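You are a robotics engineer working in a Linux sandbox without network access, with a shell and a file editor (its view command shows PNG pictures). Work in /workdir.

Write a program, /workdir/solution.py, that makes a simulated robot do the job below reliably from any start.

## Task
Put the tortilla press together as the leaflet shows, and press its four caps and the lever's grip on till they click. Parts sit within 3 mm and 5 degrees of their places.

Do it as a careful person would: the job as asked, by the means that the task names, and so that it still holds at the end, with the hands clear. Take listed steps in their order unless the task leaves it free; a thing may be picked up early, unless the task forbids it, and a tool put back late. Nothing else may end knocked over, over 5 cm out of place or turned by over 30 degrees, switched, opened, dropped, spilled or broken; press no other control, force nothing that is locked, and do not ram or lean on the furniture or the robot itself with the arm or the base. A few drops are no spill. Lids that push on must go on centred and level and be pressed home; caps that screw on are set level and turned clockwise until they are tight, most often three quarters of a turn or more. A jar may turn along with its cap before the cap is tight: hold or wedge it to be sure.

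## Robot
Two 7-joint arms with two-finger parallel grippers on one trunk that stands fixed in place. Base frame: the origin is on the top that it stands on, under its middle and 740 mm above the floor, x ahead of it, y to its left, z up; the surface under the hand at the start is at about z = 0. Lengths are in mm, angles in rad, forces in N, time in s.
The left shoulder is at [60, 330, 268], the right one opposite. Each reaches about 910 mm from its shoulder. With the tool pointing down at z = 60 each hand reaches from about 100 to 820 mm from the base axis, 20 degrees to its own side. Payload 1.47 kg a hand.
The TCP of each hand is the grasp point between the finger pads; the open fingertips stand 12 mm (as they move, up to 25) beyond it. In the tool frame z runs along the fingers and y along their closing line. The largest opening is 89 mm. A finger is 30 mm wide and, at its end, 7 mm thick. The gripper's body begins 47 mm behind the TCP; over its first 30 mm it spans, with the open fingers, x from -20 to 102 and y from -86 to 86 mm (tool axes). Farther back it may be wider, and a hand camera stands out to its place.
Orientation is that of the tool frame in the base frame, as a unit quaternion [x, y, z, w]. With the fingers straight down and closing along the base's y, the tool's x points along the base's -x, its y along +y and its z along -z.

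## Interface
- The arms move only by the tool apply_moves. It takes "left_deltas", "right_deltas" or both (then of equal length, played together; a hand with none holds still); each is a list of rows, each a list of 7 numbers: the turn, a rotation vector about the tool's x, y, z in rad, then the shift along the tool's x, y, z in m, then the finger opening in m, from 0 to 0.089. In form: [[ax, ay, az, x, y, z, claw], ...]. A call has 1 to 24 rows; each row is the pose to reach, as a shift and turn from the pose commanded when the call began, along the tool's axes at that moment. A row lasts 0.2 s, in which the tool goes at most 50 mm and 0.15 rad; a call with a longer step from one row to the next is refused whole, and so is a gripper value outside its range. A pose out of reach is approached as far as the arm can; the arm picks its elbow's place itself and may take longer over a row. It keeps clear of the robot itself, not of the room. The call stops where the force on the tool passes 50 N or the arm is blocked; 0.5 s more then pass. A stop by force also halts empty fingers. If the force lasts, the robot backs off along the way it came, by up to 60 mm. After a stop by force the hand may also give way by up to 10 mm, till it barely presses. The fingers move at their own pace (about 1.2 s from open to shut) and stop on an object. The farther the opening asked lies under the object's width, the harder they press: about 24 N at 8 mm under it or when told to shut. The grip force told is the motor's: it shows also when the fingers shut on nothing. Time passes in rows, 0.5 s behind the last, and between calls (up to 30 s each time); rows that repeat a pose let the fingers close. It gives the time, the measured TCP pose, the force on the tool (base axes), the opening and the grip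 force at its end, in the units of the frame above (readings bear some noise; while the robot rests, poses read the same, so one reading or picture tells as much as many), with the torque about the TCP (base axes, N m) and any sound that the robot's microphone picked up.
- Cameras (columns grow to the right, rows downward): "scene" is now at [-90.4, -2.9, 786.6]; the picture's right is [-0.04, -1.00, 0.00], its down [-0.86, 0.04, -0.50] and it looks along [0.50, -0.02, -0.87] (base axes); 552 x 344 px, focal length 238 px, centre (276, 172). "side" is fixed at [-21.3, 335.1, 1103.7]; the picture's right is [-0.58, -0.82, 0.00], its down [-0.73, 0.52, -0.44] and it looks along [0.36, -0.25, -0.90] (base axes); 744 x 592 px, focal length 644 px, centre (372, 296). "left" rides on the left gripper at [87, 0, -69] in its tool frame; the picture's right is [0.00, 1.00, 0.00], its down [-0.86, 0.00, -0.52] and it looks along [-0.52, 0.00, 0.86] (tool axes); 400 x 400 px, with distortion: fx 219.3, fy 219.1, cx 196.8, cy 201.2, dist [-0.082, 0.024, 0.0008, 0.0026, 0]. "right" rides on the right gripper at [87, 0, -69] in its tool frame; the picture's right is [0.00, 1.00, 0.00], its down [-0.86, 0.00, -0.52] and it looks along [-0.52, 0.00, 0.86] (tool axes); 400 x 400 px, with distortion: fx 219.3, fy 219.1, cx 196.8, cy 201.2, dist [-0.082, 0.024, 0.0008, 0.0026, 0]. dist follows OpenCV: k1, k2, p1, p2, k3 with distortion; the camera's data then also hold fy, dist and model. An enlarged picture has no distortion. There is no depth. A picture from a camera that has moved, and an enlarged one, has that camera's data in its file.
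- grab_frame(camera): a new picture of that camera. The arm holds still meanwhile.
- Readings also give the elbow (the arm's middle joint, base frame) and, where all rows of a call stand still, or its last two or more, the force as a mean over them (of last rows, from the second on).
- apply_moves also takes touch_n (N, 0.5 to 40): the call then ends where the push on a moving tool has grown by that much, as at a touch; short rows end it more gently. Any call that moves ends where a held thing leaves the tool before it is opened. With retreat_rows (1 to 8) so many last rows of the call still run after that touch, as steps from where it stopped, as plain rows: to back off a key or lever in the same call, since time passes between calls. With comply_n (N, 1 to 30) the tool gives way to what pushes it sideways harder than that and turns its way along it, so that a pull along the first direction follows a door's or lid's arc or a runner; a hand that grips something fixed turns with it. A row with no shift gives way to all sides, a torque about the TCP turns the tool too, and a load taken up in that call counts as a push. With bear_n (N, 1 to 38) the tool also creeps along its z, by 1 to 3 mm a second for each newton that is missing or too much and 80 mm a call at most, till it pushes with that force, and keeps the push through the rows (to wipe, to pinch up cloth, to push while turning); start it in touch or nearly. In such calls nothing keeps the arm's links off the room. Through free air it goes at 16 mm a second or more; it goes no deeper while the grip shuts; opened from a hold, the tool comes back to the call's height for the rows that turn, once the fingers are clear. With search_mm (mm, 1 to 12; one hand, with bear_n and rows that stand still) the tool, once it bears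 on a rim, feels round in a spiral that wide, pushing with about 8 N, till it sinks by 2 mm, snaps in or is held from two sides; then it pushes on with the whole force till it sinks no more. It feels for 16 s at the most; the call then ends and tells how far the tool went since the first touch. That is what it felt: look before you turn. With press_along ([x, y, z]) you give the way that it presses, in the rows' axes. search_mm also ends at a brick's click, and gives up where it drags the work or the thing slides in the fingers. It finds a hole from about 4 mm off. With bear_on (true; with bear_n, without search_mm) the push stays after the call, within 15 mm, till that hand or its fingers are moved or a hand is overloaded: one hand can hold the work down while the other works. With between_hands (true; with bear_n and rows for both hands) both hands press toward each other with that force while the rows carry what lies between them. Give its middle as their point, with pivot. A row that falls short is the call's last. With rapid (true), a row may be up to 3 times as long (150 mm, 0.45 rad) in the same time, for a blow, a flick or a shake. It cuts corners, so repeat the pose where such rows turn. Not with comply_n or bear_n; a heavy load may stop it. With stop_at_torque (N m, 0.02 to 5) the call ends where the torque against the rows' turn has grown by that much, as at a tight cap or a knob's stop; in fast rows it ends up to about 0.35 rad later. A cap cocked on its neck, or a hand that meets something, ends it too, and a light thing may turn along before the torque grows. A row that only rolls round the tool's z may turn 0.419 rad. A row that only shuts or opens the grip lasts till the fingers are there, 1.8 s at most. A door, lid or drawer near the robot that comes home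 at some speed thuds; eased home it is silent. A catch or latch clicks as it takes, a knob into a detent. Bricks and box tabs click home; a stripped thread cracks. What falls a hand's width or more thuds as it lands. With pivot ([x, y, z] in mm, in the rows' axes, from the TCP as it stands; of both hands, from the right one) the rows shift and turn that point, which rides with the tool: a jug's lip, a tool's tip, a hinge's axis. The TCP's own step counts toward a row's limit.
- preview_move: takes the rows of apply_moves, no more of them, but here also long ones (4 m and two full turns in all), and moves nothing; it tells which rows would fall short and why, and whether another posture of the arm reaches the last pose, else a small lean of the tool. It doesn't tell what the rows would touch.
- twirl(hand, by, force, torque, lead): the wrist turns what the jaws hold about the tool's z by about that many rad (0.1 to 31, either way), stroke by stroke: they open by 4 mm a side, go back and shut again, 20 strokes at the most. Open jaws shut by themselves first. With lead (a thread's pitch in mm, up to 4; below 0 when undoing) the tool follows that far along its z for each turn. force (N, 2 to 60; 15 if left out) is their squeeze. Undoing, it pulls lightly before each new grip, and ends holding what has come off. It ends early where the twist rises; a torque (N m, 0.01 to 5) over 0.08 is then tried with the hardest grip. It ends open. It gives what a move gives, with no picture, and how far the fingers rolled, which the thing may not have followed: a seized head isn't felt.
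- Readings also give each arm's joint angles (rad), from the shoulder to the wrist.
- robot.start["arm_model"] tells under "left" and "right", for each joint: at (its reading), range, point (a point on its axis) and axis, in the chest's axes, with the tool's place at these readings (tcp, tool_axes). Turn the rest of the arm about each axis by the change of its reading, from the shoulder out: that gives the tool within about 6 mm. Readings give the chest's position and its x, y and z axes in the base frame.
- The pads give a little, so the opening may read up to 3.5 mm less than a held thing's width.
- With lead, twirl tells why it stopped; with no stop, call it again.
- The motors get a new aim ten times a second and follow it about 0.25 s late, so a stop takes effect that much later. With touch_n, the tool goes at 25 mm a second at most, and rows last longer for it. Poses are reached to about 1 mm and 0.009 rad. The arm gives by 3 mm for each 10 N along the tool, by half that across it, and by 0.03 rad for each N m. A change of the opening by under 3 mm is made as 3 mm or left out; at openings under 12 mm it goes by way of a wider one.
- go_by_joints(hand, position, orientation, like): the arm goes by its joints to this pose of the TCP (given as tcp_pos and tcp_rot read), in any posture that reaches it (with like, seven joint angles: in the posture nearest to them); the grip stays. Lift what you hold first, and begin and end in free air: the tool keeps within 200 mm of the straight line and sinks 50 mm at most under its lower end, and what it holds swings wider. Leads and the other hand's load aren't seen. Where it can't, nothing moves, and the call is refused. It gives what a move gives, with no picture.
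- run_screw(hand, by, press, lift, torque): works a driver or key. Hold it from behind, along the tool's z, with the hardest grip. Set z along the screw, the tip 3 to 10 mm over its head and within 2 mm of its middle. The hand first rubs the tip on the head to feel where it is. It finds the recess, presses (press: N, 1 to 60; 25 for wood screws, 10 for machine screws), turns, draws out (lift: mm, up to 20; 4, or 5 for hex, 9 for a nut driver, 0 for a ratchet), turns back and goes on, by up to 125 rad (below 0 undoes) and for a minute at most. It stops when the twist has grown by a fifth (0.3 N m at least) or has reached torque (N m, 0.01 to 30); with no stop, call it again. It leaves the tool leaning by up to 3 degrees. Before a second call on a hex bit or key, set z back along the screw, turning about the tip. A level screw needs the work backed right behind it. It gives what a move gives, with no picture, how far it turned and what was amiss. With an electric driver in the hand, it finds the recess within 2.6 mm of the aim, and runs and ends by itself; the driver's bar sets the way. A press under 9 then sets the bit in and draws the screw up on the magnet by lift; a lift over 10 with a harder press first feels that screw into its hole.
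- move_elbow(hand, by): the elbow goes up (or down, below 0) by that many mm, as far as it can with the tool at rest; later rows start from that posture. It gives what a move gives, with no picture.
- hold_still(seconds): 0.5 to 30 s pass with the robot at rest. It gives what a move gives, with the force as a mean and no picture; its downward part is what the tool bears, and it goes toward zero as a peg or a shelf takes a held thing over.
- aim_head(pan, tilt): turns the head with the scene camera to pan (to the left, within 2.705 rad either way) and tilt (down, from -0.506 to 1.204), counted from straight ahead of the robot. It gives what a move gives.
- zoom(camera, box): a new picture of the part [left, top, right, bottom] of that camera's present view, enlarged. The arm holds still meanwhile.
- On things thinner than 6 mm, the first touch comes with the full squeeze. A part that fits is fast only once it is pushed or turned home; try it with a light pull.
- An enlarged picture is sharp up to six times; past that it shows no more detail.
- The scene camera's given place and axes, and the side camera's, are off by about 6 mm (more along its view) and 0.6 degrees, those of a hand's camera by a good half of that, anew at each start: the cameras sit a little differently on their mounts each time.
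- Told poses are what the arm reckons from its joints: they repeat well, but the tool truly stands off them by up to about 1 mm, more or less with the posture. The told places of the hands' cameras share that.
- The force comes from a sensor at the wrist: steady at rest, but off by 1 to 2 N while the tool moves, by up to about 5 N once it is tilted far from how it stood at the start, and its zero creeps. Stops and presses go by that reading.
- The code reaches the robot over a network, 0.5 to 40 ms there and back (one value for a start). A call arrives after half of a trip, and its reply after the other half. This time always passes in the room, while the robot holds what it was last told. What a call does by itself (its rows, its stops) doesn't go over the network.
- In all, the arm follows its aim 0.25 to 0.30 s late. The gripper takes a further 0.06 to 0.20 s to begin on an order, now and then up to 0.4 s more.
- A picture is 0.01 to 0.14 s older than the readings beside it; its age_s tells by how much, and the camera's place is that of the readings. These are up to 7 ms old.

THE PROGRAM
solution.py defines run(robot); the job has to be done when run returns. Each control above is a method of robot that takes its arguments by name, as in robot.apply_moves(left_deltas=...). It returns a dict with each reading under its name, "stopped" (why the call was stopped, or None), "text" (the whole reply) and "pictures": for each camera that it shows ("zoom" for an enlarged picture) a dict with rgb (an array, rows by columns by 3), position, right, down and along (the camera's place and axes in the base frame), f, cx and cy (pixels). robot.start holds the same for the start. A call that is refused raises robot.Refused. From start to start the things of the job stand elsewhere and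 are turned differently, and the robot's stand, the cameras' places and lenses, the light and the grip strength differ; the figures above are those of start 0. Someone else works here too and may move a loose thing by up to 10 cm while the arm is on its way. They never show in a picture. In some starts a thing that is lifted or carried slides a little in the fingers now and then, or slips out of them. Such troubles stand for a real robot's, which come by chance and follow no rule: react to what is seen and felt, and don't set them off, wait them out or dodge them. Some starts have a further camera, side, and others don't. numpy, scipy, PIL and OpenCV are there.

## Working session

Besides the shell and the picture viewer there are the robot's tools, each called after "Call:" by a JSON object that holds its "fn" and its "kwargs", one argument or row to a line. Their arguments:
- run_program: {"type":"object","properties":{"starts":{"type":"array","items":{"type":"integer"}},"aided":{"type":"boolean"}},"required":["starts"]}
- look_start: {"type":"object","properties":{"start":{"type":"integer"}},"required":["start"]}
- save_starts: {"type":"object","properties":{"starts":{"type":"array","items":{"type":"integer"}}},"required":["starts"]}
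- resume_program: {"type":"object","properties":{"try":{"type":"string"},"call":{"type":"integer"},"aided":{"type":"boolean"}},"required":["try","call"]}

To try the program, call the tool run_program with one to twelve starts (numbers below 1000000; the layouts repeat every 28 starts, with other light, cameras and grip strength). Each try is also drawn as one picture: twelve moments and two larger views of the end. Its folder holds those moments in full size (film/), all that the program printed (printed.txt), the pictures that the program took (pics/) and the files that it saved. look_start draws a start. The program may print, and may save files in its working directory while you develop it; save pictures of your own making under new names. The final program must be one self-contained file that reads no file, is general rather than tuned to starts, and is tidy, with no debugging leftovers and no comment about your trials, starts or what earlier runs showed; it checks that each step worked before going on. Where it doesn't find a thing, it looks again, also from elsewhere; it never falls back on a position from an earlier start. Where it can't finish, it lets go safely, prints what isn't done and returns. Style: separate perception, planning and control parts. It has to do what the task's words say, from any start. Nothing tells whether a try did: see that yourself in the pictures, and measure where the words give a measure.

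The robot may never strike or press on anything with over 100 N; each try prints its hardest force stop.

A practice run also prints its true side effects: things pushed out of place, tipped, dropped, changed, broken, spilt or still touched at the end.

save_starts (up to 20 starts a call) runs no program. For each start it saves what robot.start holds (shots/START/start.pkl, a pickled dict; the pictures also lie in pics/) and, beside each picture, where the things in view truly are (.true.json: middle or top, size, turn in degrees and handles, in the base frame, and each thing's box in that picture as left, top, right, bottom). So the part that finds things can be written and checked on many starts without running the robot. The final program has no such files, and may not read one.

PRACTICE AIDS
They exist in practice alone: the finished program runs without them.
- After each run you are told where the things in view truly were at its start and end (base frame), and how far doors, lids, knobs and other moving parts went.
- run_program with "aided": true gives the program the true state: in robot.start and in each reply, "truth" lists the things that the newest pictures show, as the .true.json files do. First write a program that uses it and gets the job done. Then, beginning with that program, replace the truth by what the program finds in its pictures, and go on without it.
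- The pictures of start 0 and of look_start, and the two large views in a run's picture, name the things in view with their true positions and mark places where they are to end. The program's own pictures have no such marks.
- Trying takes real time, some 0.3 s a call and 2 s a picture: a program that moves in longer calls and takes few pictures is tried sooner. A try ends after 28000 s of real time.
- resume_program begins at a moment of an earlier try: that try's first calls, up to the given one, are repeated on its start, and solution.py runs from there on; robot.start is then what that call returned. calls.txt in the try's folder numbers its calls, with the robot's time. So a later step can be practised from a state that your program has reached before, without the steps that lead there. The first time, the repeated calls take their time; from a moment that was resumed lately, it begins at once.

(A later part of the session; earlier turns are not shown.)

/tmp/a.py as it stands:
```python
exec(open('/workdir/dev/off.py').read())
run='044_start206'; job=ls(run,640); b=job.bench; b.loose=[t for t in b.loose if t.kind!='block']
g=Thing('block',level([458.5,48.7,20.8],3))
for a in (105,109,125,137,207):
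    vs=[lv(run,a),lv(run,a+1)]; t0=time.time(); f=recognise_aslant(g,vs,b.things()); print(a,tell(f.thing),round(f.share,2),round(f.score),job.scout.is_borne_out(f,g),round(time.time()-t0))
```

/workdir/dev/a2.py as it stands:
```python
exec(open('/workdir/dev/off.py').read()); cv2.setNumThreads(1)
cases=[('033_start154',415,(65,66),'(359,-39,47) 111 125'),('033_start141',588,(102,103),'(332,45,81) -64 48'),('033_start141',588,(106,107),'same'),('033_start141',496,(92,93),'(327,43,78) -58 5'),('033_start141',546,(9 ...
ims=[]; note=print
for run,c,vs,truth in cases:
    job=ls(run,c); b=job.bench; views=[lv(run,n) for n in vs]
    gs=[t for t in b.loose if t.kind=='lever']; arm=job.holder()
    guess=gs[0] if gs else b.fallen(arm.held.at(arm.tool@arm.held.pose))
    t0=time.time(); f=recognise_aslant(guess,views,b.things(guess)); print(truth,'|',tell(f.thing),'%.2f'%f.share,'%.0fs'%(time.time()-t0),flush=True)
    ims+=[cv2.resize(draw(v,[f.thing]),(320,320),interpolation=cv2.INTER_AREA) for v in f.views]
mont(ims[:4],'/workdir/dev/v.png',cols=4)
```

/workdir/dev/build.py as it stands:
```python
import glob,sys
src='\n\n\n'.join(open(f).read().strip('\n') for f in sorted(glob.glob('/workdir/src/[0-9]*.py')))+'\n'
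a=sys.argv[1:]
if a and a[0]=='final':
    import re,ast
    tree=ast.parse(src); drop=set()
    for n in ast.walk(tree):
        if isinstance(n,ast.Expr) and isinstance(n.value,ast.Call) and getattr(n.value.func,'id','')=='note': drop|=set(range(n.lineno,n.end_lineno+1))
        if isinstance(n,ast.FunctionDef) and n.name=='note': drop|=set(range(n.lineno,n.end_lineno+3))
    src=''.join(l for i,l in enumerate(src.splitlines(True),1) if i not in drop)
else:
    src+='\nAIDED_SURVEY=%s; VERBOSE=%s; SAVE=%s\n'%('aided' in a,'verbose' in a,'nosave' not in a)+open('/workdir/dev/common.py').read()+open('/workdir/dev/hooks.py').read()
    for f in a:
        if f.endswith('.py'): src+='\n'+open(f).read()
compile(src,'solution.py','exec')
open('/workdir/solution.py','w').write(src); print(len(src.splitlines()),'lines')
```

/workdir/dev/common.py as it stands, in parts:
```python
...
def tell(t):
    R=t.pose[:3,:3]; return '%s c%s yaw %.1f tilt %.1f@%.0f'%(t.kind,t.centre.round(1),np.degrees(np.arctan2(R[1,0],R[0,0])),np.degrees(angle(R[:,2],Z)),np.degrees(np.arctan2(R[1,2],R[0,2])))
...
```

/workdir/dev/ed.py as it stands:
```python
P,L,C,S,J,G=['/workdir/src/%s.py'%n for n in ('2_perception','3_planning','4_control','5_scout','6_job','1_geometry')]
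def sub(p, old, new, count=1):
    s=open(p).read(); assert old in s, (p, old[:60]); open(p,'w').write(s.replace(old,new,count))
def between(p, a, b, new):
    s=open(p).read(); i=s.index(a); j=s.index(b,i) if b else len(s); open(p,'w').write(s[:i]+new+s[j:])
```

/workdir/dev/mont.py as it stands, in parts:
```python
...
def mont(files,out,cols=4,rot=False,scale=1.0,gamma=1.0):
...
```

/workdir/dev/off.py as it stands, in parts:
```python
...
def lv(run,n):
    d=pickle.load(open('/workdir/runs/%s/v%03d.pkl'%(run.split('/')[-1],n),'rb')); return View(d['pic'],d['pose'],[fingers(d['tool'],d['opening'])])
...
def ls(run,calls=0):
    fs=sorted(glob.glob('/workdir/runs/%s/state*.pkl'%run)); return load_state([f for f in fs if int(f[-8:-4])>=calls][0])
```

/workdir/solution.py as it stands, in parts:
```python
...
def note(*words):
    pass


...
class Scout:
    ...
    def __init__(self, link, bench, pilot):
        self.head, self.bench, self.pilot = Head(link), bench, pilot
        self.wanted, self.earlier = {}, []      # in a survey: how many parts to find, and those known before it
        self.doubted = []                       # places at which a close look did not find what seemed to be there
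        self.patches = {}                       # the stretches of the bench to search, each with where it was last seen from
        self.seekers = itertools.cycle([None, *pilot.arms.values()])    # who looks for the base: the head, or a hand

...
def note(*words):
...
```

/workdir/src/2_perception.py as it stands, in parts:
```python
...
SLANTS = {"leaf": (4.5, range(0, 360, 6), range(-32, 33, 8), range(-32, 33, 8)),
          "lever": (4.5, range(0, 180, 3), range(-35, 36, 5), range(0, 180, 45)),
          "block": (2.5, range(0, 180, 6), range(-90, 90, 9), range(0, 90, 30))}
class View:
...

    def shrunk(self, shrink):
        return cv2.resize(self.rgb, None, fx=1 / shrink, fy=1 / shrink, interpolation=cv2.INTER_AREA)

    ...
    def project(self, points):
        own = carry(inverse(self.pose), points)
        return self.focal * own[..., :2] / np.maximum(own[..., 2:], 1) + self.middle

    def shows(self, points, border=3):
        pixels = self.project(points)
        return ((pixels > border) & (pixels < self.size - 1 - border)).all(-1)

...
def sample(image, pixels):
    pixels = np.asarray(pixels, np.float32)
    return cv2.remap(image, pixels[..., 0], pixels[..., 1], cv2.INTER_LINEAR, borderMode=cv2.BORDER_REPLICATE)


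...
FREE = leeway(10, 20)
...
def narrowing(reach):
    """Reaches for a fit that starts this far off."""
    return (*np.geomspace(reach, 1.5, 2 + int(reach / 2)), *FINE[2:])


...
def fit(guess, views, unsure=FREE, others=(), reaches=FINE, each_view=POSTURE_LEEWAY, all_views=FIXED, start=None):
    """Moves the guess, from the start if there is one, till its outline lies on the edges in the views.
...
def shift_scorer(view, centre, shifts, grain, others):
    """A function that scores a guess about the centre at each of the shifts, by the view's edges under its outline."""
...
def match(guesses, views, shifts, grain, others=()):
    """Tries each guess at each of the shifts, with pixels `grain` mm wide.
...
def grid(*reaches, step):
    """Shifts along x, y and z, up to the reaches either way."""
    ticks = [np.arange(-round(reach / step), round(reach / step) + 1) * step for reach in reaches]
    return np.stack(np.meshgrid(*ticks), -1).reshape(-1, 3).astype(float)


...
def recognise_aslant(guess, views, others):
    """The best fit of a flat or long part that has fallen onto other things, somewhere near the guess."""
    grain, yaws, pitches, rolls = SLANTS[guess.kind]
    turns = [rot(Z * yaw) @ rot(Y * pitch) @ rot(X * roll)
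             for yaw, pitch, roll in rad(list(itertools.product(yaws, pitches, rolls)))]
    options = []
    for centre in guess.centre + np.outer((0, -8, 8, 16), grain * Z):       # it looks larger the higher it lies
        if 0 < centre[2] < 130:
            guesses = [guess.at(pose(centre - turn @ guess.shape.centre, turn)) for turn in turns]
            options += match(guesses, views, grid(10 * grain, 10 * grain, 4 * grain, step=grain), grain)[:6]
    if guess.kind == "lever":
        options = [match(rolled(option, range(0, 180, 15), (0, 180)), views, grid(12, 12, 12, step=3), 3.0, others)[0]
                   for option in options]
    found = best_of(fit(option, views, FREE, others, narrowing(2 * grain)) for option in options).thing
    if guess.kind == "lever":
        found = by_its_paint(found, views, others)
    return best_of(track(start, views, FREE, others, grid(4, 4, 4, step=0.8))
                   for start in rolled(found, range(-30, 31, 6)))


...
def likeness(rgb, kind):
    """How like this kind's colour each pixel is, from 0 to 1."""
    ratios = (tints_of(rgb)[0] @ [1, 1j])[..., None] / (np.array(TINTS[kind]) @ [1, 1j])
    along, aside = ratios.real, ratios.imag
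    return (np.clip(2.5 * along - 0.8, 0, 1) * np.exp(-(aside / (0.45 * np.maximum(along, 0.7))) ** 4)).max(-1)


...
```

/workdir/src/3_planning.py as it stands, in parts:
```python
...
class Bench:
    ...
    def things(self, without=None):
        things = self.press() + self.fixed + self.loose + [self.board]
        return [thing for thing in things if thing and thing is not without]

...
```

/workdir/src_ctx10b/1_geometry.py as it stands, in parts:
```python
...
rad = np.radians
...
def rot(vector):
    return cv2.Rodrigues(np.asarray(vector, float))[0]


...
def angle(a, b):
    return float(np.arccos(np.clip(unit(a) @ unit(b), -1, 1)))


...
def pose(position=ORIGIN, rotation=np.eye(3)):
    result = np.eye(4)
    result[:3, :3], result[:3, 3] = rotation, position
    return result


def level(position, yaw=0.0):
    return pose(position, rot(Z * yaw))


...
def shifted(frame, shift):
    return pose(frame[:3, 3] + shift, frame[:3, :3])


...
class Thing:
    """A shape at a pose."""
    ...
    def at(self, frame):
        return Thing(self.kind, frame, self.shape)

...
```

```bash
cd /workdir; cat src/6_job.py
```

```text
# ======================================================================================
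# The job
# ======================================================================================

# anchor: the step whose part carries the seat (else the base does); seat: the part's place on the anchor.
# Heights over the seat: entry, where the part begins to go in; drop, where it is planned to be let go;
# floor, which the fingers stay over. lean: how far the hand may lean there, in degrees.
# push: the most force to press the part home with; clicks: whether it clicks when it is home.
Step = collections.namedtuple("Step", "name kind anchor seat entry drop floor lean push clicks")
# spot: a frame on the face to be pressed, z up; slack: how much higher the face may lie.
Push = collections.namedtuple("Push", "spot slack force")
CAP_DEPTH = 8.7


def cap_steps(posts, name):
    return [Step(f"cap {number} on the {name} posts", "cap", None, top - CAP_DEPTH * Z, CAP_DEPTH, 0, 0, 35, 43, True)
            for number, top in enumerate(posts, 1)]


STEPS = [
    Step("thickness pin", "pin", None, PIN_HOLE - 13 * Z, 13, 7.2, 25, 20, 12, False),
    Step("leaf", "leaf", None, 44 * Z, 22, 0, 6, 20, 0, False),
    *cap_steps(SHORT_POSTS, "short"),
    Step("wear block", "block", "leaf", 17 * Z, 12, 0, 1, 20, 0, False),
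    Step("lever", "lever", None, np.array([110.0, 0, 73]), 22, 0, 0, 20, 0, False),
    *cap_steps(TALL_POSTS, "tall"),
    Step("grip", "grip", "lever", LEVER_PEG, 18, 0, 6, 35, 43, True),
]
# A push on the grip would prise the lever's axle up against its caps, so the other hand holds the lever down.
BRACE, BRACE_PUSH = np.array([-25.0, 0, 13]), 31
PRISED = STEPS[5:]
MOST_TURN = {"pin": 10, "block": 10}    # their turn shows poorly, and their seats hold them straight
PATIENCE = 48       # with one step: a round of looking and acting takes 1 of it, a setback 1 more, a dead end 5
PRESSES = 3         # for one part that does not click
HOVER = 14.0        # the gap under a held part when it is lined up
NUDGES = [(0, 0), (0, 0), (1.4, 0), (-1.4, 0), (0, 1.2), (0, -1.2)]     # along the tool's x and y, try by try


class Hands:
    """Picks parts up, puts them in or down, and presses them home."""

    def __init__(self, bench, pilot):
        self.bench, self.pilot = bench, pilot
        self.barred = []        # tool poses at which an arm has failed

    def go_near(self, arm, work, shift, past=False):
        """Takes the hand to the shift from a pose to work at: past the other arm, or once that is parked."""
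        try:
            self.pilot.travel(arm, shifted(work, shift), past)
            if not arm.reaches(work):
                raise Setback(f"the {arm.side} arm cannot reach the place")
        except Setback:
            if not arm.held or arm.holds():
                self.barred.append((arm.side, work))
            raise

    def pick(self, transfer, part):
        arm, out = self.pilot.arms[transfer.side], outward(transfer.pick)
        arm.grip(transfer.opening)
        self.go_near(arm, transfer.pick, 55 * out)
        found = track(transfer.part, [arm.look(about(part.surface, 12))], leeway((2, 2, 0.2), 0.3),
                      self.bench.things(part), grid(8, 8, 0, step=0.8))
        note("before pick", found, found.thing.centre - part.centre)
        if found.share < 0.3 or norm(found.thing.centre - part.centre) > 3.5:
            raise Setback(f"the {part.kind} has moved")
        target = found.thing.pose @ inverse(transfer.part.pose) @ transfer.pick
        arm.settle(shifted(target, 30 * out))
        if arm.feel_along((target[:3, 3] - arm.tool[:3, 3]) @ out * out, 4, 6):
            arm.move(shifted(arm.aim, out))
        if arm.is_at(target, 3, 0.05):
            faces = held_faces(part.at(inverse(target) @ found.thing.pose))
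            arm.grip(faces.width - 10)
            held = inverse(arm.tool) @ found.thing.pose
            arm.held = part.at(shifted(held, -Y * carry(held, faces.middle)[1]))
            self.bench.loose.remove(part)
        note("picked", arm.opening, twist_between(target, arm.tool, ORIGIN))
        if not arm.holds():
            self.barred.append((arm.side, transfer.pick))
            raise Setback(f"the fingers did not get hold of the {part.kind}")
        out = self.pilot.clearance(arm).way_out(arm.aim, arm.opening, arm.held)
        if self.bench.is_on_press(part) and arm.feel_along(8 * out, 2, 12):
            self.barred.append((arm.side, transfer.pick))
            self.let_go(arm)
            raise Setback(f"the {part.kind} is stuck")
        arm.glide(shifted(arm.aim, 40 * out), 10)
        return arm

    def look_at_hold(self, arm, seat):
        """Finds how the held part sits in the hand now; if it does, it gives the picture, which shows the seat too."""
        if not arm.holds():
            raise Setback(f"the {arm.held.kind} has slipped out")
        part = arm.held.at(arm.tool @ arm.held.pose)
        view = arm.look(about(np.r_[part.surface, part.at(seat).surface], 35))
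        found = find_in_hand(arm.held, arm.tool, view, self.bench.things())
        held = arm.held.at(inverse(arm.tool) @ found.thing.pose)
        note("hold", found, twist_between(arm.held.pose, held.pose, held.shape.centre))
        if found.share < 0.3:
            return None
        arm.held = held
        return view

    def lower(self, arm, target, up, start, forces):
        """Lines the hand up at the start height over the target, and goes down till it touches with one of the forces
        after the other; gives the height left, or None if there was no touch."""
        arm.settle(shifted(target, start * up))
        for force in forces:
            touched = arm.feel_along(((target[:3, 3] - arm.tool[:3, 3]) @ up - 6) * up, 2, force)
            height = (arm.tool[:3, 3] - target[:3, 3]) @ up
            note("lowered", touched, height, arm.reading("force"))
            if not arm.holds():
                raise Setback(f"the {arm.held.kind} has slipped out")
            if not touched or height < 3:
                break
        return height if touched else None

    def let_go(self, arm, frame=None):
        """Opens the fingers and backs away; the part is taken to stay at the frame, or where it is."""
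        part = arm.held.at(arm.tool @ arm.held.pose if frame is None else frame)
        arm.grip(held_faces(arm.held).width + RELEASE)
        arm.held = None
        self.bench.loose.append(part)
        arm.glide(shifted(arm.aim, 40 * outward(arm.aim)), 10)
        return part

    def insert(self, arm, step, anchor, place):
        """Puts the held part on its seat, and gives it; or gives None and keeps it, if it will not go in."""
        self.go_near(arm, place, (step.entry - step.drop + HOVER) * Z)
        for nudge in NUDGES:
            view = self.look_at_hold(arm, anchor.pose @ pose(step.seat))
            if view is None:
                return None
            others = self.bench.things() + [arm.held.at(arm.tool @ arm.held.pose)]
            found = track(anchor, [view], leeway((3, 3, 0.1), (0.05, 0.05, 0.3)), others, grid(5, 5, 0, step=0.8),
                          each_view=FIXED)
            note("anchor", found, found.thing.centre - anchor.centre)
            if found.share < 0.25:
                raise Setback("the press is not where it was")
            seat = found.thing.pose @ pose(step.seat)
            target, up = lined_up(arm.aim, arm.held, seat), seat[:3, 2]
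            target = shifted(target, np.cross(up, np.cross(target[:3, :2] @ nudge, up)))
            rest = max(0.0, seat[2, 3] + step.floor - fingers(target, arm.opening).surface[:, 2].min())
            if rest > step.entry - 4 or not arm.is_at(target, 100, 0.3):
                return None
            height = self.lower(arm, target, up, step.entry + 4, (5, 11))
            if height is not None and height < rest + min(5.0, (step.entry - rest) / 2):
                if rest > 0:        # the fingertips rest on the press, and need room to open
                    arm.move(shifted(arm.aim, 1.5 * up))
                return self.let_go(arm, target @ arm.held.pose)
            arm.glide(shifted(arm.aim, (step.entry + HOVER - (height or -6)) * up), 5)
        return None

    def set_down(self, arm, place):
        """Leaves the held part on the bench, with the hand about at the place."""
        frame = place @ arm.held.pose
        self.go_near(arm, place, 30 * Z)
        self.look_at_hold(arm, frame)
        target = lined_up(arm.aim, arm.held, frame)
        if not arm.is_at(target, 100, 0.3):
            target = shifted(arm.aim, (frame[2, 3] - (arm.aim @ arm.held.pose)[2, 3]) * Z)
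        self.lower(arm, target, Z, min(20.0, arm.aim[2, 3] - target[2, 3]), (5,))
        return self.let_go(arm)

    def put_away(self, arm):
        """Leaves the held part on any free spot."""
        part = arm.held.at(arm.tool @ arm.held.pose)
        clearance = self.pilot.clearance(arm)
        for goals in resting_goals(self.bench, [clearance], part):
            place = plan_placing(clearance, arm.held, [frame for goal in goals for frame in goal.poses], self.barred)
            if place is not None:
                return self.set_down(arm, place)
        raise Setback(f"there is no place to put the {part.kind} down")

    def press(self, pushes):
        """Presses with the tips of the shut fingers. Where there are two pushes, the first lasts through the second."""
        arms, spots, up = list(self.pilot.arms.values()), [push.spot for push in pushes], pushes[-1].spot[:3, 2]
        plan = next(filter(None, (plan_presses(self.bench, arms, spots, self.barred, lean)
                                  for lean in rad([0, 18, 30]))), None)
        if plan is None:
            raise Setback("the hands cannot get at the place to press")
        for number, (arm, target) in enumerate(plan):
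            arm.grip(0)
            if len(plan) > 1 or not arm.is_at(shifted(target, 40 * up), 30, 0.15):
                self.go_near(arm, target, 40 * up, past=number > 0)
        for (arm, target), push in zip(plan, pushes):
            arm.settle(shifted(target, push.slack * up))
            zero = arm.reading("force")
            touched = arm.feel_along(-(push.slack + 5) * up, 2, 3)
            note("touch", touched, (arm.tool[:3, 3] - target[:3, 3]) @ up)
            if not touched:
                break
            arm.bear(-up, push.force, zero)
        for arm, target in plan[::-1]:
            arm.glide(shifted(target, 35 * up), 8)
        for arm, _ in plan[1:]:
            self.pilot.park(arm)

    def drag(self, drag, part):
        """Draws the part along under the tips of the shut fingers."""
        arm = self.pilot.arms[drag.side]
        arm.grip(0)
        self.go_near(arm, drag.tool, 40 * Z)
        self.barred.append((arm.side, drag.tool))
        arm.settle(shifted(drag.tool, 8 * Z))
        if arm.feel_along(-24 * Z, 2, 3):
            arm.move(shifted(arm.aim, drag.stroke), 4, bear_n=10 if part.kind in LARGE else 5,
                     press_along=(-drag.tool[2, :3]).tolist())
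            note("dragged", arm.tool[:3, 3] - drag.tool[:3, 3], arm.reading("force"))
            self.bench.loose[self.bench.loose.index(part)] = part.at(shifted(part.pose, drag.stroke))
        arm.glide(shifted(arm.aim, 40 * Z), 10)

    def back_off(self):
        """After a setback: opens fingers that have lost their part, and lifts hands that are low."""
        for arm in self.pilot.arms.values():
            if arm.held and not arm.holds():
                self.bench.loose.append(self.bench.fallen(arm.held.at(arm.tool @ arm.held.pose)))
                arm.held = None
                arm.grip(arm.opening + RELEASE)
            lifted = shifted(arm.aim, 45 * (Z if arm.held else outward(arm.aim)))
            if arm.tool[2, 3] < 180 and (self.pilot.clearance(arm).in_reach(lifted)
                                         or not self.pilot.route(arm, parked(arm).tool)):
                arm.move(lifted, 10)


class Job:
    """Puts the press together, one step after the other."""

    def __init__(self, robot):
        self.link, self.bench = Link(robot), Bench()
        self.pilot = Pilot(self.link, self.bench)
        self.scout, self.hands = Scout(self.link, self.bench, self.pilot), Hands(self.bench, self.pilot)
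        self.surveyed, self.faults, self.trouble = False, {}, "it does not sit as it should"
        self.arm = self.pilot.arms["right"]                         # the arm that worked last
        self.clicked, self.presses = set(), collections.Counter()   # by step, since its part was picked up
        self.retried = False                                        # whether the held part has had a second try

    def holder(self):
        return next((arm for arm in self.pilot.arms.values() if arm.held), None)

    def open_steps(self):
        return [step for step in STEPS if step.name not in self.bench.fitted]

    def wanted(self):
        """How many parts of each kind should lie loose."""
        kinds = collections.Counter(step.kind for step in self.open_steps())
        return kinds - collections.Counter(arm.held.kind for arm in self.pilot.arms.values() if arm.held)

    def anchor(self, step):
        return self.bench.on_base(self.bench.fitted[step.anchor]) if step.anchor else self.bench.base

    def seat(self, step):
        return self.anchor(step).pose @ pose(step.seat)

    def goal(self, step):
        seat = self.seat(step)
        turns = circle(12 if step.kind in ROUND else 2 if step.kind == "block" else 1)
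        frames = [shifted(seat, step.drop * Z) @ level(ORIGIN, turn) for turn in turns]
        return Goal(frames, seat[2, 3] + step.floor, rad(step.lean))

    def clearances(self, part):
        return [self.pilot.clearance(arm, part) for arm in (self.arm, self.pilot.other(self.arm))]

    def neighbours(self, part, within):
        """The small parts near this one, the nearest first."""
        gaps = {thing: gap_between(thing, part) for thing in self.bench.loose
                if thing is not part and thing.kind not in LARGE}
        return sorted((thing for thing in gaps if gaps[thing] < within), key=gaps.get)

    def plan_straight(self, step, part):
        return plan_transfer(self.clearances(part), part, [self.goal(step)], self.hands.barred)

    def plan_next(self, step, part):
        """The part to take next, how, and whether it then goes to its seat. A part that cannot go straight there
        is first stood on a free spot; one that cannot be taken at all is first rid of a neighbour."""
        transfer = self.plan_straight(step, part)
        if transfer:
            return part, transfer, True
        for fine, taken in itertools.product((False, True), [part, *self.neighbours(part, NEIGHBOURLY)]):
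            transfer = plan_move(self.bench, self.clearances(taken), taken, self.hands.barred, fine,
                                 None if taken is part else part)
            if transfer:
                return taken, transfer, False
        return None, None, False

    def fetch(self, step, part):
        for neighbour in self.neighbours(part, 30 if self.plan_straight(step, part) else NEIGHBOURLY):
            self.scout.examine(self.arm, neighbour)
        taken, transfer, straight = self.plan_next(step, part)
        note("plan", taken, transfer, straight)
        if not transfer:
            return self.draw_out(part)
        self.clicked.discard(step.name)
        self.presses[step.name], self.retried = 0, False
        self.arm = self.hands.pick(transfer, taken)
        if straight:
            return self.deliver(self.arm, step, transfer.place)
        return self.hands.set_down(self.arm, transfer.place)

    def draw_out(self, part):
        """Slides a part that cannot be taken to where it can."""
        drag = plan_drag(self.bench, self.clearances(part), part, self.hands.barred)
        note("drag", drag and (drag.side, drag.stroke.round(), np.degrees(angle(drag.tool[:3, 2], -Z)).round()))
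        if not drag:
            self.hands.barred.clear()
            raise DeadEnd(f"there is no way to take the {part.kind}")
        self.surveyed = False
        self.hands.drag(drag, part)

    def deliver(self, arm, step, place=None):
        """Puts the held part on its seat, or else down again."""
        if place is None and arm.held.kind == step.kind:
            place = plan_placing(self.pilot.clearance(arm), arm.held, self.goal(step).poses, self.hands.barred)
        clicks = self.link.clicks
        part = None if place is None else self.hands.insert(arm, step, self.anchor(step), place)
        if part is None:
            self.hands.put_away(arm)
            self.surveyed = False
        elif self.link.clicks > clicks:
            self.clicked.add(step.name)
        elif step.clicks:
            self.press(step, part)

    def press(self, step, part):
        pushes = [Push(part.pose @ pose(Z * part.shape.high[2]), step.entry + 2, step.push)]
        if step.anchor == "lever":
            pushes.insert(0, Push(self.anchor(step).pose @ pose(BRACE), 8, BRACE_PUSH))
        clicks = self.link.clicks
        try:
            self.hands.press(pushes)
            self.presses[step.name] += 1
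        finally:
            if self.link.clicks > clicks:
                self.clicked.add(step.name)

    def check(self, step, found):
        """Notes the part as fitted if it sits as it should; tells whether it lies over its seat at least."""
        part, anchor = found.thing, self.anchor(step)
        if misfit(part, self.seat(step))[0] > 8:
            return False
        seen = fit(anchor, found.views, leeway((3, 3, 0.5), (0.1, 0.1, 0.5)), self.bench.things(), each_view=FIXED)
        seat = (seen.thing if seen.share > 0.3 else anchor).pose @ pose(step.seat)
        aside, over, turn = misfit(part, seat)
        shift, presses = carry(inverse(seat), part.centre) - part.shape.centre, self.presses[step.name]
        home = not step.clicks or step.name in self.clicked or (presses >= 2 and over < 0.5)
        note("check", seen, aside, over, np.degrees(turn), home, shift)
        sits = aside < 3 and -5 < over < (2 if step.push else 2.5) and turn < rad(MOST_TURN.get(step.kind, 4.5))
        if step.name in self.clicked or (sits and (home or presses >= PRESSES)):
            if not home:
                self.faults[step.name] = "it did not click"
            self.bench.loose.remove(part)
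            frame = inverse(self.bench.base.pose) @ self.seat(step) @ pose(shift * [1, 1, 0])
            self.bench.fitted[step.name] = part.at(frame)
        return aside < 4 and -5 < over < step.entry - 2 and turn < rad(15)

    def advance(self, step):
        """Looks at how things stand, and does the next thing that the step needs."""
        if not self.surveyed:
            self.hands.back_off()
            hints = [Thing(step.kind, self.seat(step))] if self.scout.head.calibrated else []
            self.scout.survey(self.wanted(), hints)
            self.surveyed = True
        if self.holder():
            self.arm, self.retried = self.holder(), not self.retried
            return self.deliver(self.arm, step) if self.retried else self.hands.put_away(self.arm)
        guesses = [thing for thing in self.bench.loose if thing.kind == step.kind]
        if not guesses:
            raise DeadEnd(f"the {step.kind} is not to be seen")
        guess = min(guesses, key=lambda thing: norm(thing.centre - self.seat(step)[:3, 3]))
        if misfit(guess, self.seat(step))[0] > 8:
            transfer = self.plan_straight(step, guess)
            self.arm = self.pilot.arms[transfer.side if transfer else SIDES[bool(guess.centre[1] < 0)]]
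        found = self.scout.examine(self.arm, guess)
        over_seat = self.check(step, found)
        if step.name in self.bench.fitted:
            return None
        if over_seat and step.push and self.presses[step.name] < PRESSES:
            return self.press(step, found.thing)
        return self.fetch(step, found.thing)

    def reopen(self, step):
        """Takes a step as not done, so that its part is looked at again."""
        if step.name in self.bench.fitted:
            self.bench.loose.append(self.bench.on_base(self.bench.fitted.pop(step.name)))
        self.clicked.discard(step.name)
        self.presses[step.name] = 0

    def withdraw(self):
        """Leaves the hands empty and clear of the work."""
        for _ in range(3):
            with contextlib.suppress(Setback):
                self.hands.back_off()
                if self.holder():
                    self.hands.put_away(self.holder())
                self.pilot.park()
                return

    def work(self):
        spent = collections.Counter()
        while self.open_steps() and spent[self.open_steps()[0].name] < PATIENCE:
            step, pops = self.open_steps()[0], self.link.pops
            spent[step.name] += 1
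            note("STEP", step.name)
            try:
                self.advance(step)
            except Exception as setback:
                note("SETBACK", setback)
                self.surveyed, self.trouble = False, str(setback)
                spent[step.name] += 5 if isinstance(setback, DeadEnd) else 1
            if self.link.pops > pops:
                for loosened in PRISED:
                    self.reopen(loosened)

    def do(self):
        self.work()
        self.withdraw()
        for step in self.open_steps():
            self.faults[step.name] = self.trouble if step is self.open_steps()[0] else "not begun"
        faults = [f"Not done: {name} ({why})" for name, why in self.faults.items()]
        print("\n".join(faults) or "The press is put together.")


def run(robot):
    Job(robot).do()
```

```bash
cd /workdir; export OMP_NUM_THREADS=1 OPENBLAS_NUM_THREADS=1; cat dev/off.py | head -60; (timeout 550 python dev/a2.py > /tmp/a2.out 2>&1 &); cat > /tmp/b.py <<'EOF'
exec(open('/workdir/dev/off.py').read()); cv2.setNumThreads(1)
run='044_start206'; job=ls(run,640); b=job.bench; b.loose=[t for t in b.loose if t.kind!='block']
g=Thing('block',level([458.5,48.7,20.8],3))
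def by_its_colour(guess, views):
    points = guess.centre + grid(45, 45, 45, step=3)
    points = points[points[:, 2] > 0]
    like = np.prod([sample(likeness(view.rgb, guess.kind), view.project(points)[None])[0] * view.shows(points) for view in views], axis=0)
    return like @ points / max(like.sum(), 1e-9), like.sum()
ims=[]
for a in (105,109,125,137,207):
    vs=[lv(run,a),lv(run,a+1)]
    c,s=by_its_colour(g,vs); print(a,c.round(1),round(s), flush=True)
    ims+=[cv2.resize(v.rgb.astype(np.uint8),(320,320),interpolation=cv2.INTER_AREA) for v in vs]
mont(ims[:8],'/workdir/dev/v2.png',cols=4)
EOF
python /tmp/b.py; sleep 200; cat /tmp/a2.out
```

```text
exec(open('/workdir/dev/sim.py').read().split("if __na"+"me__")[0])
def lv(run,n):
    d=pickle.load(open('/workdir/runs/%s/v%03d.pkl'%(run.split('/')[-1],n),'rb')); return View(d['pic'],d['pose'],[fingers(d['tool'],d['opening'])])
def lh(run,n):
    d=pickle.load(open('/workdir/runs/%s/h%03d.pkl'%(run,n),'rb')); v=[View(p) for p in d]; return v[0],v[1:]
def ls(run,calls=0):
    fs=sorted(glob.glob('/workdir/runs/%s/state*.pkl'%run)); return load_state([f for f in fs if int(f[-8:-4])>=calls][0])
105 [468.2  52.5  35.7] 4327
109 [467.9  52.1  35.5] 4378
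125 [466.2  53.8  34.2] 4466
137 [467.6  57.4  38. ] 3532
207 [468.   52.1  35.4] 4376
(359,-39,47) 111 125 | lever c[358.9 -40.7  47.2] yaw 111.5 tilt 122.7@-166 0.52 37s
(332,45,81) -64 48 | lever c[332.7  44.5  81.5] yaw -64.1 tilt 45.7@-154 0.50 24s
same | lever c[332.4  45.6  82.5] yaw -64.1 tilt 46.2@-154 0.46 28s
(327,43,78) -58 5 | lever c[328.3  42.1  78. ] yaw -58.4 tilt 0.6@-167 0.55 39s
(371,85,106) -89 8 | lever c[372.6  84.4 106.1] yaw -89.0 tilt 8.7@69 0.62 26s
```

View /workdir/dev/v2.png

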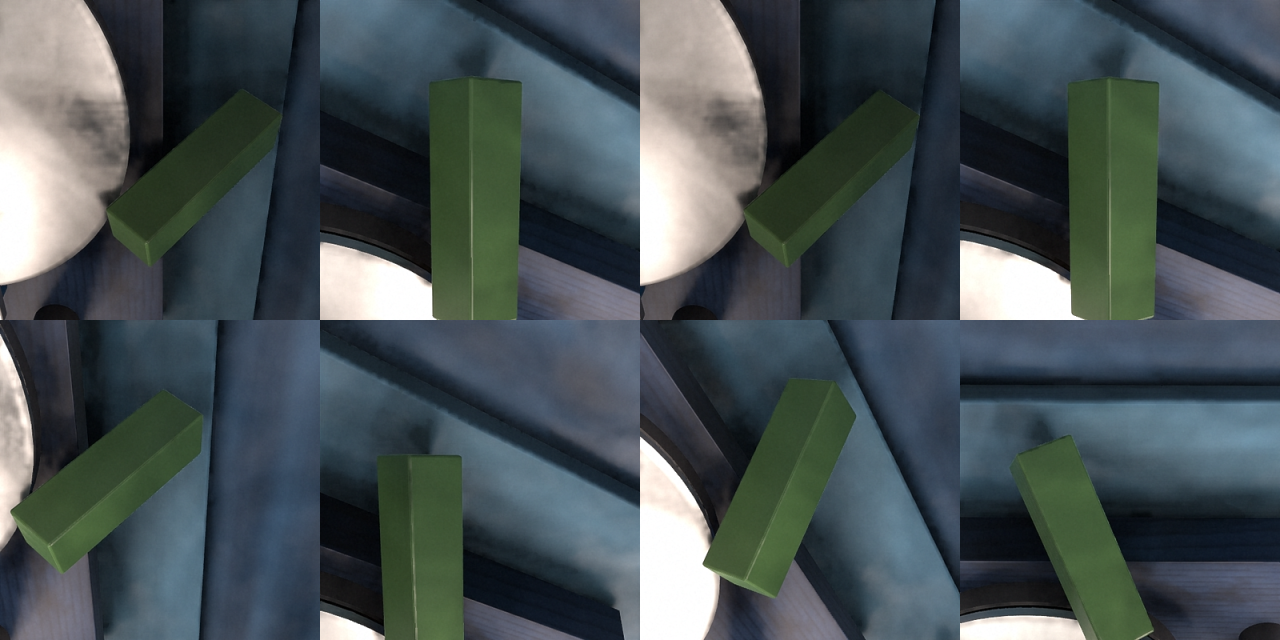

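```bash
cd /workdir; export OMP_NUM_THREADS=1 OPENBLAS_NUM_THREADS=1; grep -n '"block"' src/1_geometry.py; cat > /tmp/b.py <<'EOF'
exec(open('/workdir/dev/off.py').read()); cv2.setNumThreads(1)
run='044_start206'; job=ls(run,640); b=job.bench; b.loose=[t for t in b.loose if t.kind!='block']
g=Thing('block',level([458.5,48.7,20.8],3))
vs=[lv(run,137),lv(run,138)]
true=recognise_aslant(g,vs,b.things()).thing; print(tell(true), true.pose.round(2))
for a in (105,125):
    views=[lv(run,a),lv(run,a+1)]
    f=fit(true,views,FREE,b.things(),narrowing(3)); print(a,tell(f.thing),f.share,f.score)
    grain=2.5
    for centre in g.centre + np.outer((0, 8, 16), grain * Z):
        sh=grid(10 * grain, 10 * grain, 4 * grain, step=grain)
        gs=true.at(shifted(true.pose,centre-true.centre))
        sc=sum(shift_scorer(v,centre,sh,grain,())(gs) for v in views)
        print(' true ori',centre,sc.max().round(1),(centre+sh[sc.argmax()]).round(1))
        _, yaws, pitches, rolls = SLANTS['block']
        turns = [rot(Z * yaw) @ rot(Y * pitch) @ rot(X * roll) for yaw, pitch, roll in rad(list(itertools.product(yaws, pitches, rolls)))]
        guesses = [g.at(pose(centre - turn @ g.shape.centre, turn)) for turn in turns]
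        ops=match(guesses,views,sh,grain)[:6]
        for o in ops:
            sc=sum(shift_scorer(v,o.centre,np.zeros((1,3)),grain,())(o) for v in views)
            print('   ',tell(o),sc.round(1), np.degrees(angle(o.pose[:3,0],true.pose[:3,0])).round())
EOF
python /tmp/b.py
```

```text
288:    "block": Shape(Box((-39.8, 39.8), (-10.8, 10.8), (-10.8, 10.8))),
302:ROUND, SMALL, LARGE = ("pin", "cap", "grip"), ("block", "cap", "pin", "grip"), ("leaf", "lever")
block c[471.7  58.   48.2] yaw 29.8 tilt 52.7@-24 [[  0.68  -0.04   0.73 471.7 ]
 [  0.39   0.86  -0.32  58.01]
 [ -0.61   0.51   0.61  48.15]
 [  0.     0.     0.     1.  ]]
105 block c[471.8  58.   47.7] yaw 29.8 tilt 52.3@-24 0.7726799523500986 237.51603079036107
 true ori [458.5  48.7  20.8] -34.0 [433.5  38.7  18.3]
    block c[433.5  73.7  20.8] yaw 108.0 tilt 81.0@-72 [-59.8] 126.0
    block c[433.5  71.2  20.8] yaw 60.0 tilt 90.0@-60 [-15.4] 128.0
    block c[433.5  71.2  20.8] yaw 90.0 tilt 90.0@-60 [-15.4] 128.0
    block c[433.5  71.2  20.8] yaw 120.0 tilt 90.0@-60 [-15.4] 128.0
    block c[433.5  71.2  20.8] yaw 0.0 tilt 90.0@-150 [-15.4] 128.0
    block c[433.5  71.2  20.8] yaw 30.0 tilt 90.0@-150 [-15.4] 128.0
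 true ori [458.5  48.7  40.8] -12.3 [473.5  61.2  48.3]
    block c[433.5  73.7  45.8] yaw 108.0 tilt 81.0@-72 [-42.3] 126.0
    block c[436.   73.7  30.8] yaw 60.0 tilt 85.5@-60 [-40.7] 120.0
    block c[438.5  73.7  38.3] yaw 42.0 tilt 66.1@-67 [-48.6] 75.0
    block c[448.5  73.7  50.8] yaw 54.0 tilt 63.5@-51 [-18.5] 69.0
    block c[446.   43.7  38.3] yaw 36.0 tilt 85.5@-24 [-11.5] 43.0
    block c[448.5  46.2  38.3] yaw 42.0 tilt 85.5@-18 [-18.6] 43.0
 true ori [458.5  48.7  60.8] -21.6 [473.5  61.2  50.8]
    block c[433.5  26.2  68.3] yaw 84.0 tilt 76.9@-33 [-21.6] 110.0
    block c[438.5  73.7  68.3] yaw 60.0 tilt 66.1@-49 [-22.9] 79.0
    block c[433.5  73.7  68.3] yaw 78.0 tilt 61.6@-22 [-26.8] 72.0
    block c[436.   38.7  70.8] yaw 30.0 tilt 76.9@-33 [-18.6] 25.0
    block c[433.5  36.2  70.8] yaw 12.0 tilt 76.9@-51 [-13.1] 27.0
    block c[433.5  26.2  68.3] yaw 108.0 tilt 74.5@-41 [-12.8] 122.0
125 block c[471.6  58.2  47.8] yaw 29.7 tilt 52.3@-23 0.7797763131206491 228.27728031825077
 true ori [458.5  48.7  20.8] -13.6 [436.   48.7  10.8]
    block c[433.5  73.7  30.8] yaw 30.0 tilt 81.0@-150 [-41.4] 119.0
    block c[433.5  73.7  30.8] yaw 0.0 tilt 82.2@-150 [-3.4] 120.0
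    block c[433.5  73.7  30.8] yaw 24.0 tilt 81.0@-156 [-36.] 119.0
    block c[441.   48.7  23.3] yaw 12.0 tilt 85.5@-108 [-14.1] 119.0
    block c[433.5  73.7  30.8] yaw 6.0 tilt 82.2@-144 [-27.3] 120.0
    block c[443.5  48.7  28.3] yaw 96.0 tilt 82.2@66 [-14.8] 49.0
 true ori [458.5  48.7  40.8] -0.2 [471.   58.7  45.8]
    block c[433.5  73.7  50.8] yaw 168.0 tilt 85.5@108 [-1.9] 59.0
    block c[433.5  73.7  50.8] yaw 42.0 tilt 85.5@-78 [-17.6] 119.0
    block c[433.5  73.7  50.8] yaw 48.0 tilt 85.5@-72 [-24.6] 119.0
    block c[433.5  73.7  50.8] yaw 60.0 tilt 82.2@-90 [-32.2] 120.0
    block c[433.5  73.7  50.8] yaw 72.0 tilt 82.2@-78 [-34.6] 121.0
    block c[433.5  73.7  50.8] yaw 12.0 tilt 81.0@-168 [3.5] 119.0
 true ori [458.5  48.7  60.8] -12.9 [473.5  61.2  50.8]
    block c[433.5  71.2  70.8] yaw 78.0 tilt 27.0@-102 [13.4] 79.0
    block c[433.5  68.7  70.8] yaw 78.0 tilt 36.0@-102 [4.1] 86.0
    block c[436.   73.7  70.8] yaw 84.0 tilt 27.0@-96 [-0.1] 82.0
    block c[433.5  71.2  70.8] yaw 78.0 tilt 18.0@-102 [7.6] 72.0
    block c[433.5  68.7  70.8] yaw 78.0 tilt 45.0@-102 [2.9] 94.0
    block c[433.5  73.7  70.8] yaw 84.0 tilt 18.0@-96 [3.] 76.0
```

```bash
cd /workdir; export OMP_NUM_THREADS=1 OPENBLAS_NUM_THREADS=1; cat > /tmp/e.py <<'EOF'
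exec(open('/workdir/dev/ed.py').read())
sub(P,'''    def shrunk(self, shrink):''','''    def stencil(self, kind):
        """The same picture, bright where it has this kind's colour and dark elsewhere."""
        view = copy.copy(self)
        view.rgb = np.dstack([100 * likeness(self.rgb, kind)] * 3).astype(np.float32)
        return view

    def shrunk(self, shrink):''')
sub(P,'''    options = []
    for centre in guess.centre''','''    options, coarse = [], [view.stencil("block") for view in views] if guess.kind == "block" else views
    for centre in guess.centre''')
sub(P,'''options += match(guesses, views, grid(10 * grain''','''options += match(guesses, coarse, grid(10 * grain''')
EOF
python /tmp/e.py; python dev/build.py; python /tmp/a.py; grep -ln "aslant" runs/0[34]*/log.txt | head -30; grep -h "aslant.*block" runs/0[34]*/log.txt | cut -c1-150 | head -30
```

```text
2464 lines
105 block c[471.8  58.   47.7] yaw 29.8 tilt 52.4@-24 0.78 239 True 9
109 block c[471.7  57.6  47.4] yaw 29.7 tilt 53.1@-25 0.8 258 True 9
125 block c[471.6  58.2  47.7] yaw 29.7 tilt 52.6@-23 0.81 248 True 8
137 block c[471.7  58.   48.2] yaw 29.8 tilt 52.7@-24 0.82 264 True 9
207 block c[471.8  57.7  47.3] yaw 29.8 tilt 52.5@-24 0.79 259 True 9
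runs/033_start141/log.txt
runs/033_start153/log.txt
runs/033_start154/log.txt
runs/035_start141/log.txt
runs/035_start154/log.txt
runs/035_start157/log.txt
runs/042_start201/log.txt
runs/042_start203/log.txt
runs/042_start204/log.txt
runs/042_start205/log.txt
runs/042_start206/log.txt
runs/042_start208/log.txt
runs/042_start211/log.txt
runs/044_start201/log.txt
runs/044_start203/log.txt
runs/044_start204/log.txt
runs/044_start206/log.txt
runs/044_start208/log.txt
runs/044_start210/log.txt
runs/044_start211/log.txt
t292 c201 v36 examine aslant [block c[365.6 -46.4  22.1] yaw 154.8 tilt 87.3@91 sh 0.55 sc 27]
t363 c249 v41 examine aslant [block c[ 381.6 -120.    47.5] yaw 96.8 tilt 41.6@-50 sh 0.73 sc 234]
t1132 c706 v114 examine aslant [block c[ 426.9 -166.8   22.2] yaw 143.9 tilt 70.8@90 sh 0.53 sc 60]
t1352 c900 v142 examine aslant [block c[ 377.3 -266.    44.7] yaw 99.2 tilt 39.2@-90 sh 0.82 sc 262]
t1270 c843 v129 examine aslant [block c[ 384.9 -178.6   22.1] yaw 156.6 tilt 88.9@67 sh 0.85 sc 330]
t1273 c671 v110 examine aslant [block c[449.1  64.3  41.2] yaw 29.8 tilt 60.4@-35 sh 0.44 sc 17]
t1334 c704 v119 examine aslant [block c[447.3 108.9  31.5] yaw 90.1 tilt 1.1@170 sh 0.53 sc 62]
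t1762 c965 v185 examine aslant [block c[447.4 109.8  30.9] yaw 90.0 tilt 1.2@-175 sh 0.63 sc 94]
t1915 c1057 v208 examine aslant [block c[455.4  68.1  35.4] yaw 29.7 tilt 61.0@-35 sh 0.44 sc 24]
t2070 c1153 v234 examine aslant [block c[455.   56.9  27. ] yaw 29.7 tilt 42.2@-2 sh 0.58 sc 71]
t2172 c1211 v248 examine aslant [block c[438.   57.2  32.1] yaw 31.1 tilt 63.9@-21 sh 0.48 sc 18]
t2230 c1244 v257 examine aslant [block c[447.2 108.9  30.9] yaw 90.1 tilt 1.0@166 sh 0.59 sc 81]
t2275 c1273 v263 examine aslant [block c[448.7  63.2  42.3] yaw 29.8 tilt 57.8@-32 sh 0.43 sc 16]
t2540 c1433 v305 examine aslant [block c[452.6  67.   38.7] yaw 30.0 tilt 60.9@-35 sh 0.45 sc 25]
t2804 c1599 v349 examine aslant [block c[456.4  67.6  34.8] yaw 29.7 tilt 58.1@-32 sh 0.45 sc 29]
```

```bash
cd /workdir; export OMP_NUM_THREADS=1 OPENBLAS_NUM_THREADS=1; grep -n "stencil" src/*.py; grep "aslant.*block" runs/0[34]*/log.txt | cut -c1-170 | head -6; for r in $(grep -l "v41 examine aslant\|v142 examine aslant\|v129 examine aslant" runs/04*/log.txt); do echo $r; grep -B3 "aslant.*block.*sc 2[0-9][0-9]\]\|aslant.*block.*sc 3[0-9][0-9]\]" $r | cut -c1-170; done
```

```text
src/2_perception.py:46:    def stencil(self, kind):
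src/2_perception.py:342:    options, coarse = [], [view.stencil("block") for view in views] if guess.kind == "block" else views
runs/033_start153/log.txt:t292 c201 v36 examine aslant [block c[365.6 -46.4  22.1] yaw 154.8 tilt 87.3@91 sh 0.55 sc 27]
runs/033_start153/log.txt:t363 c249 v41 examine aslant [block c[ 381.6 -120.    47.5] yaw 96.8 tilt 41.6@-50 sh 0.73 sc 234]
runs/042_start203/log.txt:t1132 c706 v114 examine aslant [block c[ 426.9 -166.8   22.2] yaw 143.9 tilt 70.8@90 sh 0.53 sc 60]
runs/044_start201/log.txt:t1352 c900 v142 examine aslant [block c[ 377.3 -266.    44.7] yaw 99.2 tilt 39.2@-90 sh 0.82 sc 262]
runs/044_start203/log.txt:t1270 c843 v129 examine aslant [block c[ 384.9 -178.6   22.1] yaw 156.6 tilt 88.9@67 sh 0.85 sc 330]
runs/044_start206/log.txt:t1273 c671 v110 examine aslant [block c[449.1  64.3  41.2] yaw 29.8 tilt 60.4@-35 sh 0.44 sc 17]
runs/044_start201/log.txt
t1297 c859 v131 examine [block c[ 373.4 -118.7   64.7] yaw 90.2 tilt 2.3@-80 sh 0.64 sc 102]
t1346 c894 v140 spot [block c[ 375.3 -278.    53. ] yaw 99.8 tilt 40.5@-97 sh 0.68 sc 43]
t1352 c900 v142 examine [block c[ 376.9 -267.    49.9] yaw 98.0 tilt 8.5@110 sh 0.46 sc 36]
t1352 c900 v142 examine aslant [block c[ 377.3 -266.    44.7] yaw 99.2 tilt 39.2@-90 sh 0.82 sc 262]
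runs/044_start203/log.txt
t1258 c836 v127 spot [grip c[ 326.9 -323.2   18. ] yaw 0.1 tilt 68.5@-90 sh 0.56 sc 36]
t1270 c843 v129 examine [block c[ 404.7 -163.1   41.2] yaw 156.7 tilt 0.6@-54 sh 0.36 sc -24]
t1270 c843 v129 alone [block c[ 411.1 -165.2   52.9] yaw 156.6 tilt 0.2@-180 sh 0.48 sc 21]
t1270 c843 v129 examine aslant [block c[ 384.9 -178.6   22.1] yaw 156.6 tilt 88.9@67 sh 0.85 sc 330]
```

```bash
cd /workdir; export OMP_NUM_THREADS=1 OPENBLAS_NUM_THREADS=1; cat > /tmp/c.py <<'EOF'
exec(open('/workdir/dev/off.py').read()); cv2.setNumThreads(1)
for run,c,vs,gp,truth in [('033_start153',249,(40,41),(385,-115,35),'381.6 -120 47.5'),('044_start201',900,(141,142),(375.3,-278,53),'377.3 -266 44.7'),('044_start203',843,(128,129),(404,-163,41),'384.9 -178.6 22.1')]:
    try:
        job=ls(run,c); b=job.bench; b.loose=[t for t in b.loose if t.kind!='block']
        g=Thing('block',level(gp,3))
        views=[lv(run,n) for n in vs]; f=recognise_aslant(g,views,b.things()); print(truth,'|',tell(f.thing),round(f.share,2),round(f.score),flush=True)
    except Exception as e: print(run,repr(e))
EOF
python /tmp/c.py; cp -r src src_ctx11a; python dev/build.py final && python dev/lint.py
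```

```text
381.6 -120 47.5 | block c[ 381.6 -120.    47.5] yaw 96.8 tilt 41.6@-50 0.73 234
377.3 -266 44.7 | block c[ 377.3 -266.    44.7] yaw 99.2 tilt 39.2@-90 0.82 263
384.9 -178.6 22.1 | block c[ 384.9 -178.6   22.1] yaw 156.6 tilt 1.1@-115 0.85 330
2342 lines
unused def run
1708         self.patches = {}                       # the stretches of the bench to search, each with wh
2301     def reopen(self, step):
2330                     self.reopen(loosened)
2338         print("\n".join(faults) or "The press is put together.")
```

```bash
cd /workdir; cat > /tmp/e.py <<'EOF'
exec(open('/workdir/dev/ed.py').read())
sub(S,"# the stretches of the bench to search, each with where it was last seen from","# stretches of the bench to search, with where each was last seen from")
EOF
python /tmp/e.py; python dev/build.py final && python dev/lint.py; cp solution.py /workdir/dev/final_11a.py; grep -c "note(" solution.py; head -40 solution.py
```

```text
2342 lines
unused def run
2301     def reopen(self, step):
2330                     self.reopen(loosened)
2338         print("\n".join(faults) or "The press is put together.")
0
"""Puts the tortilla press together as its leaflet shows.

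Sections: geometry, perception, planning, control and the job itself.
Lengths are in mm, angles in rad, forces in N; poses are 4 x 4 matrices in the base frame.
"""
import collections
import contextlib
import copy
import functools
import itertools
import types

import cv2
import numpy as np
from scipy.linalg import block_diag
from scipy.spatial.transform import Rotation

# ======================================================================================
# Geometry: poses, solids and the shapes of the parts
# ======================================================================================

X, Y, Z = np.eye(3)
ORIGIN = np.zeros(3)
rad = np.radians
norm = np.linalg.norm


def rot(vector):
    return cv2.Rodrigues(np.asarray(vector, float))[0]


def rotvec(matrix):
    return Rotation.from_matrix(matrix).as_rotvec()


def unit(vector):
    return vector / norm(vector, axis=-1, keepdims=True)


def angle(a, b):
```

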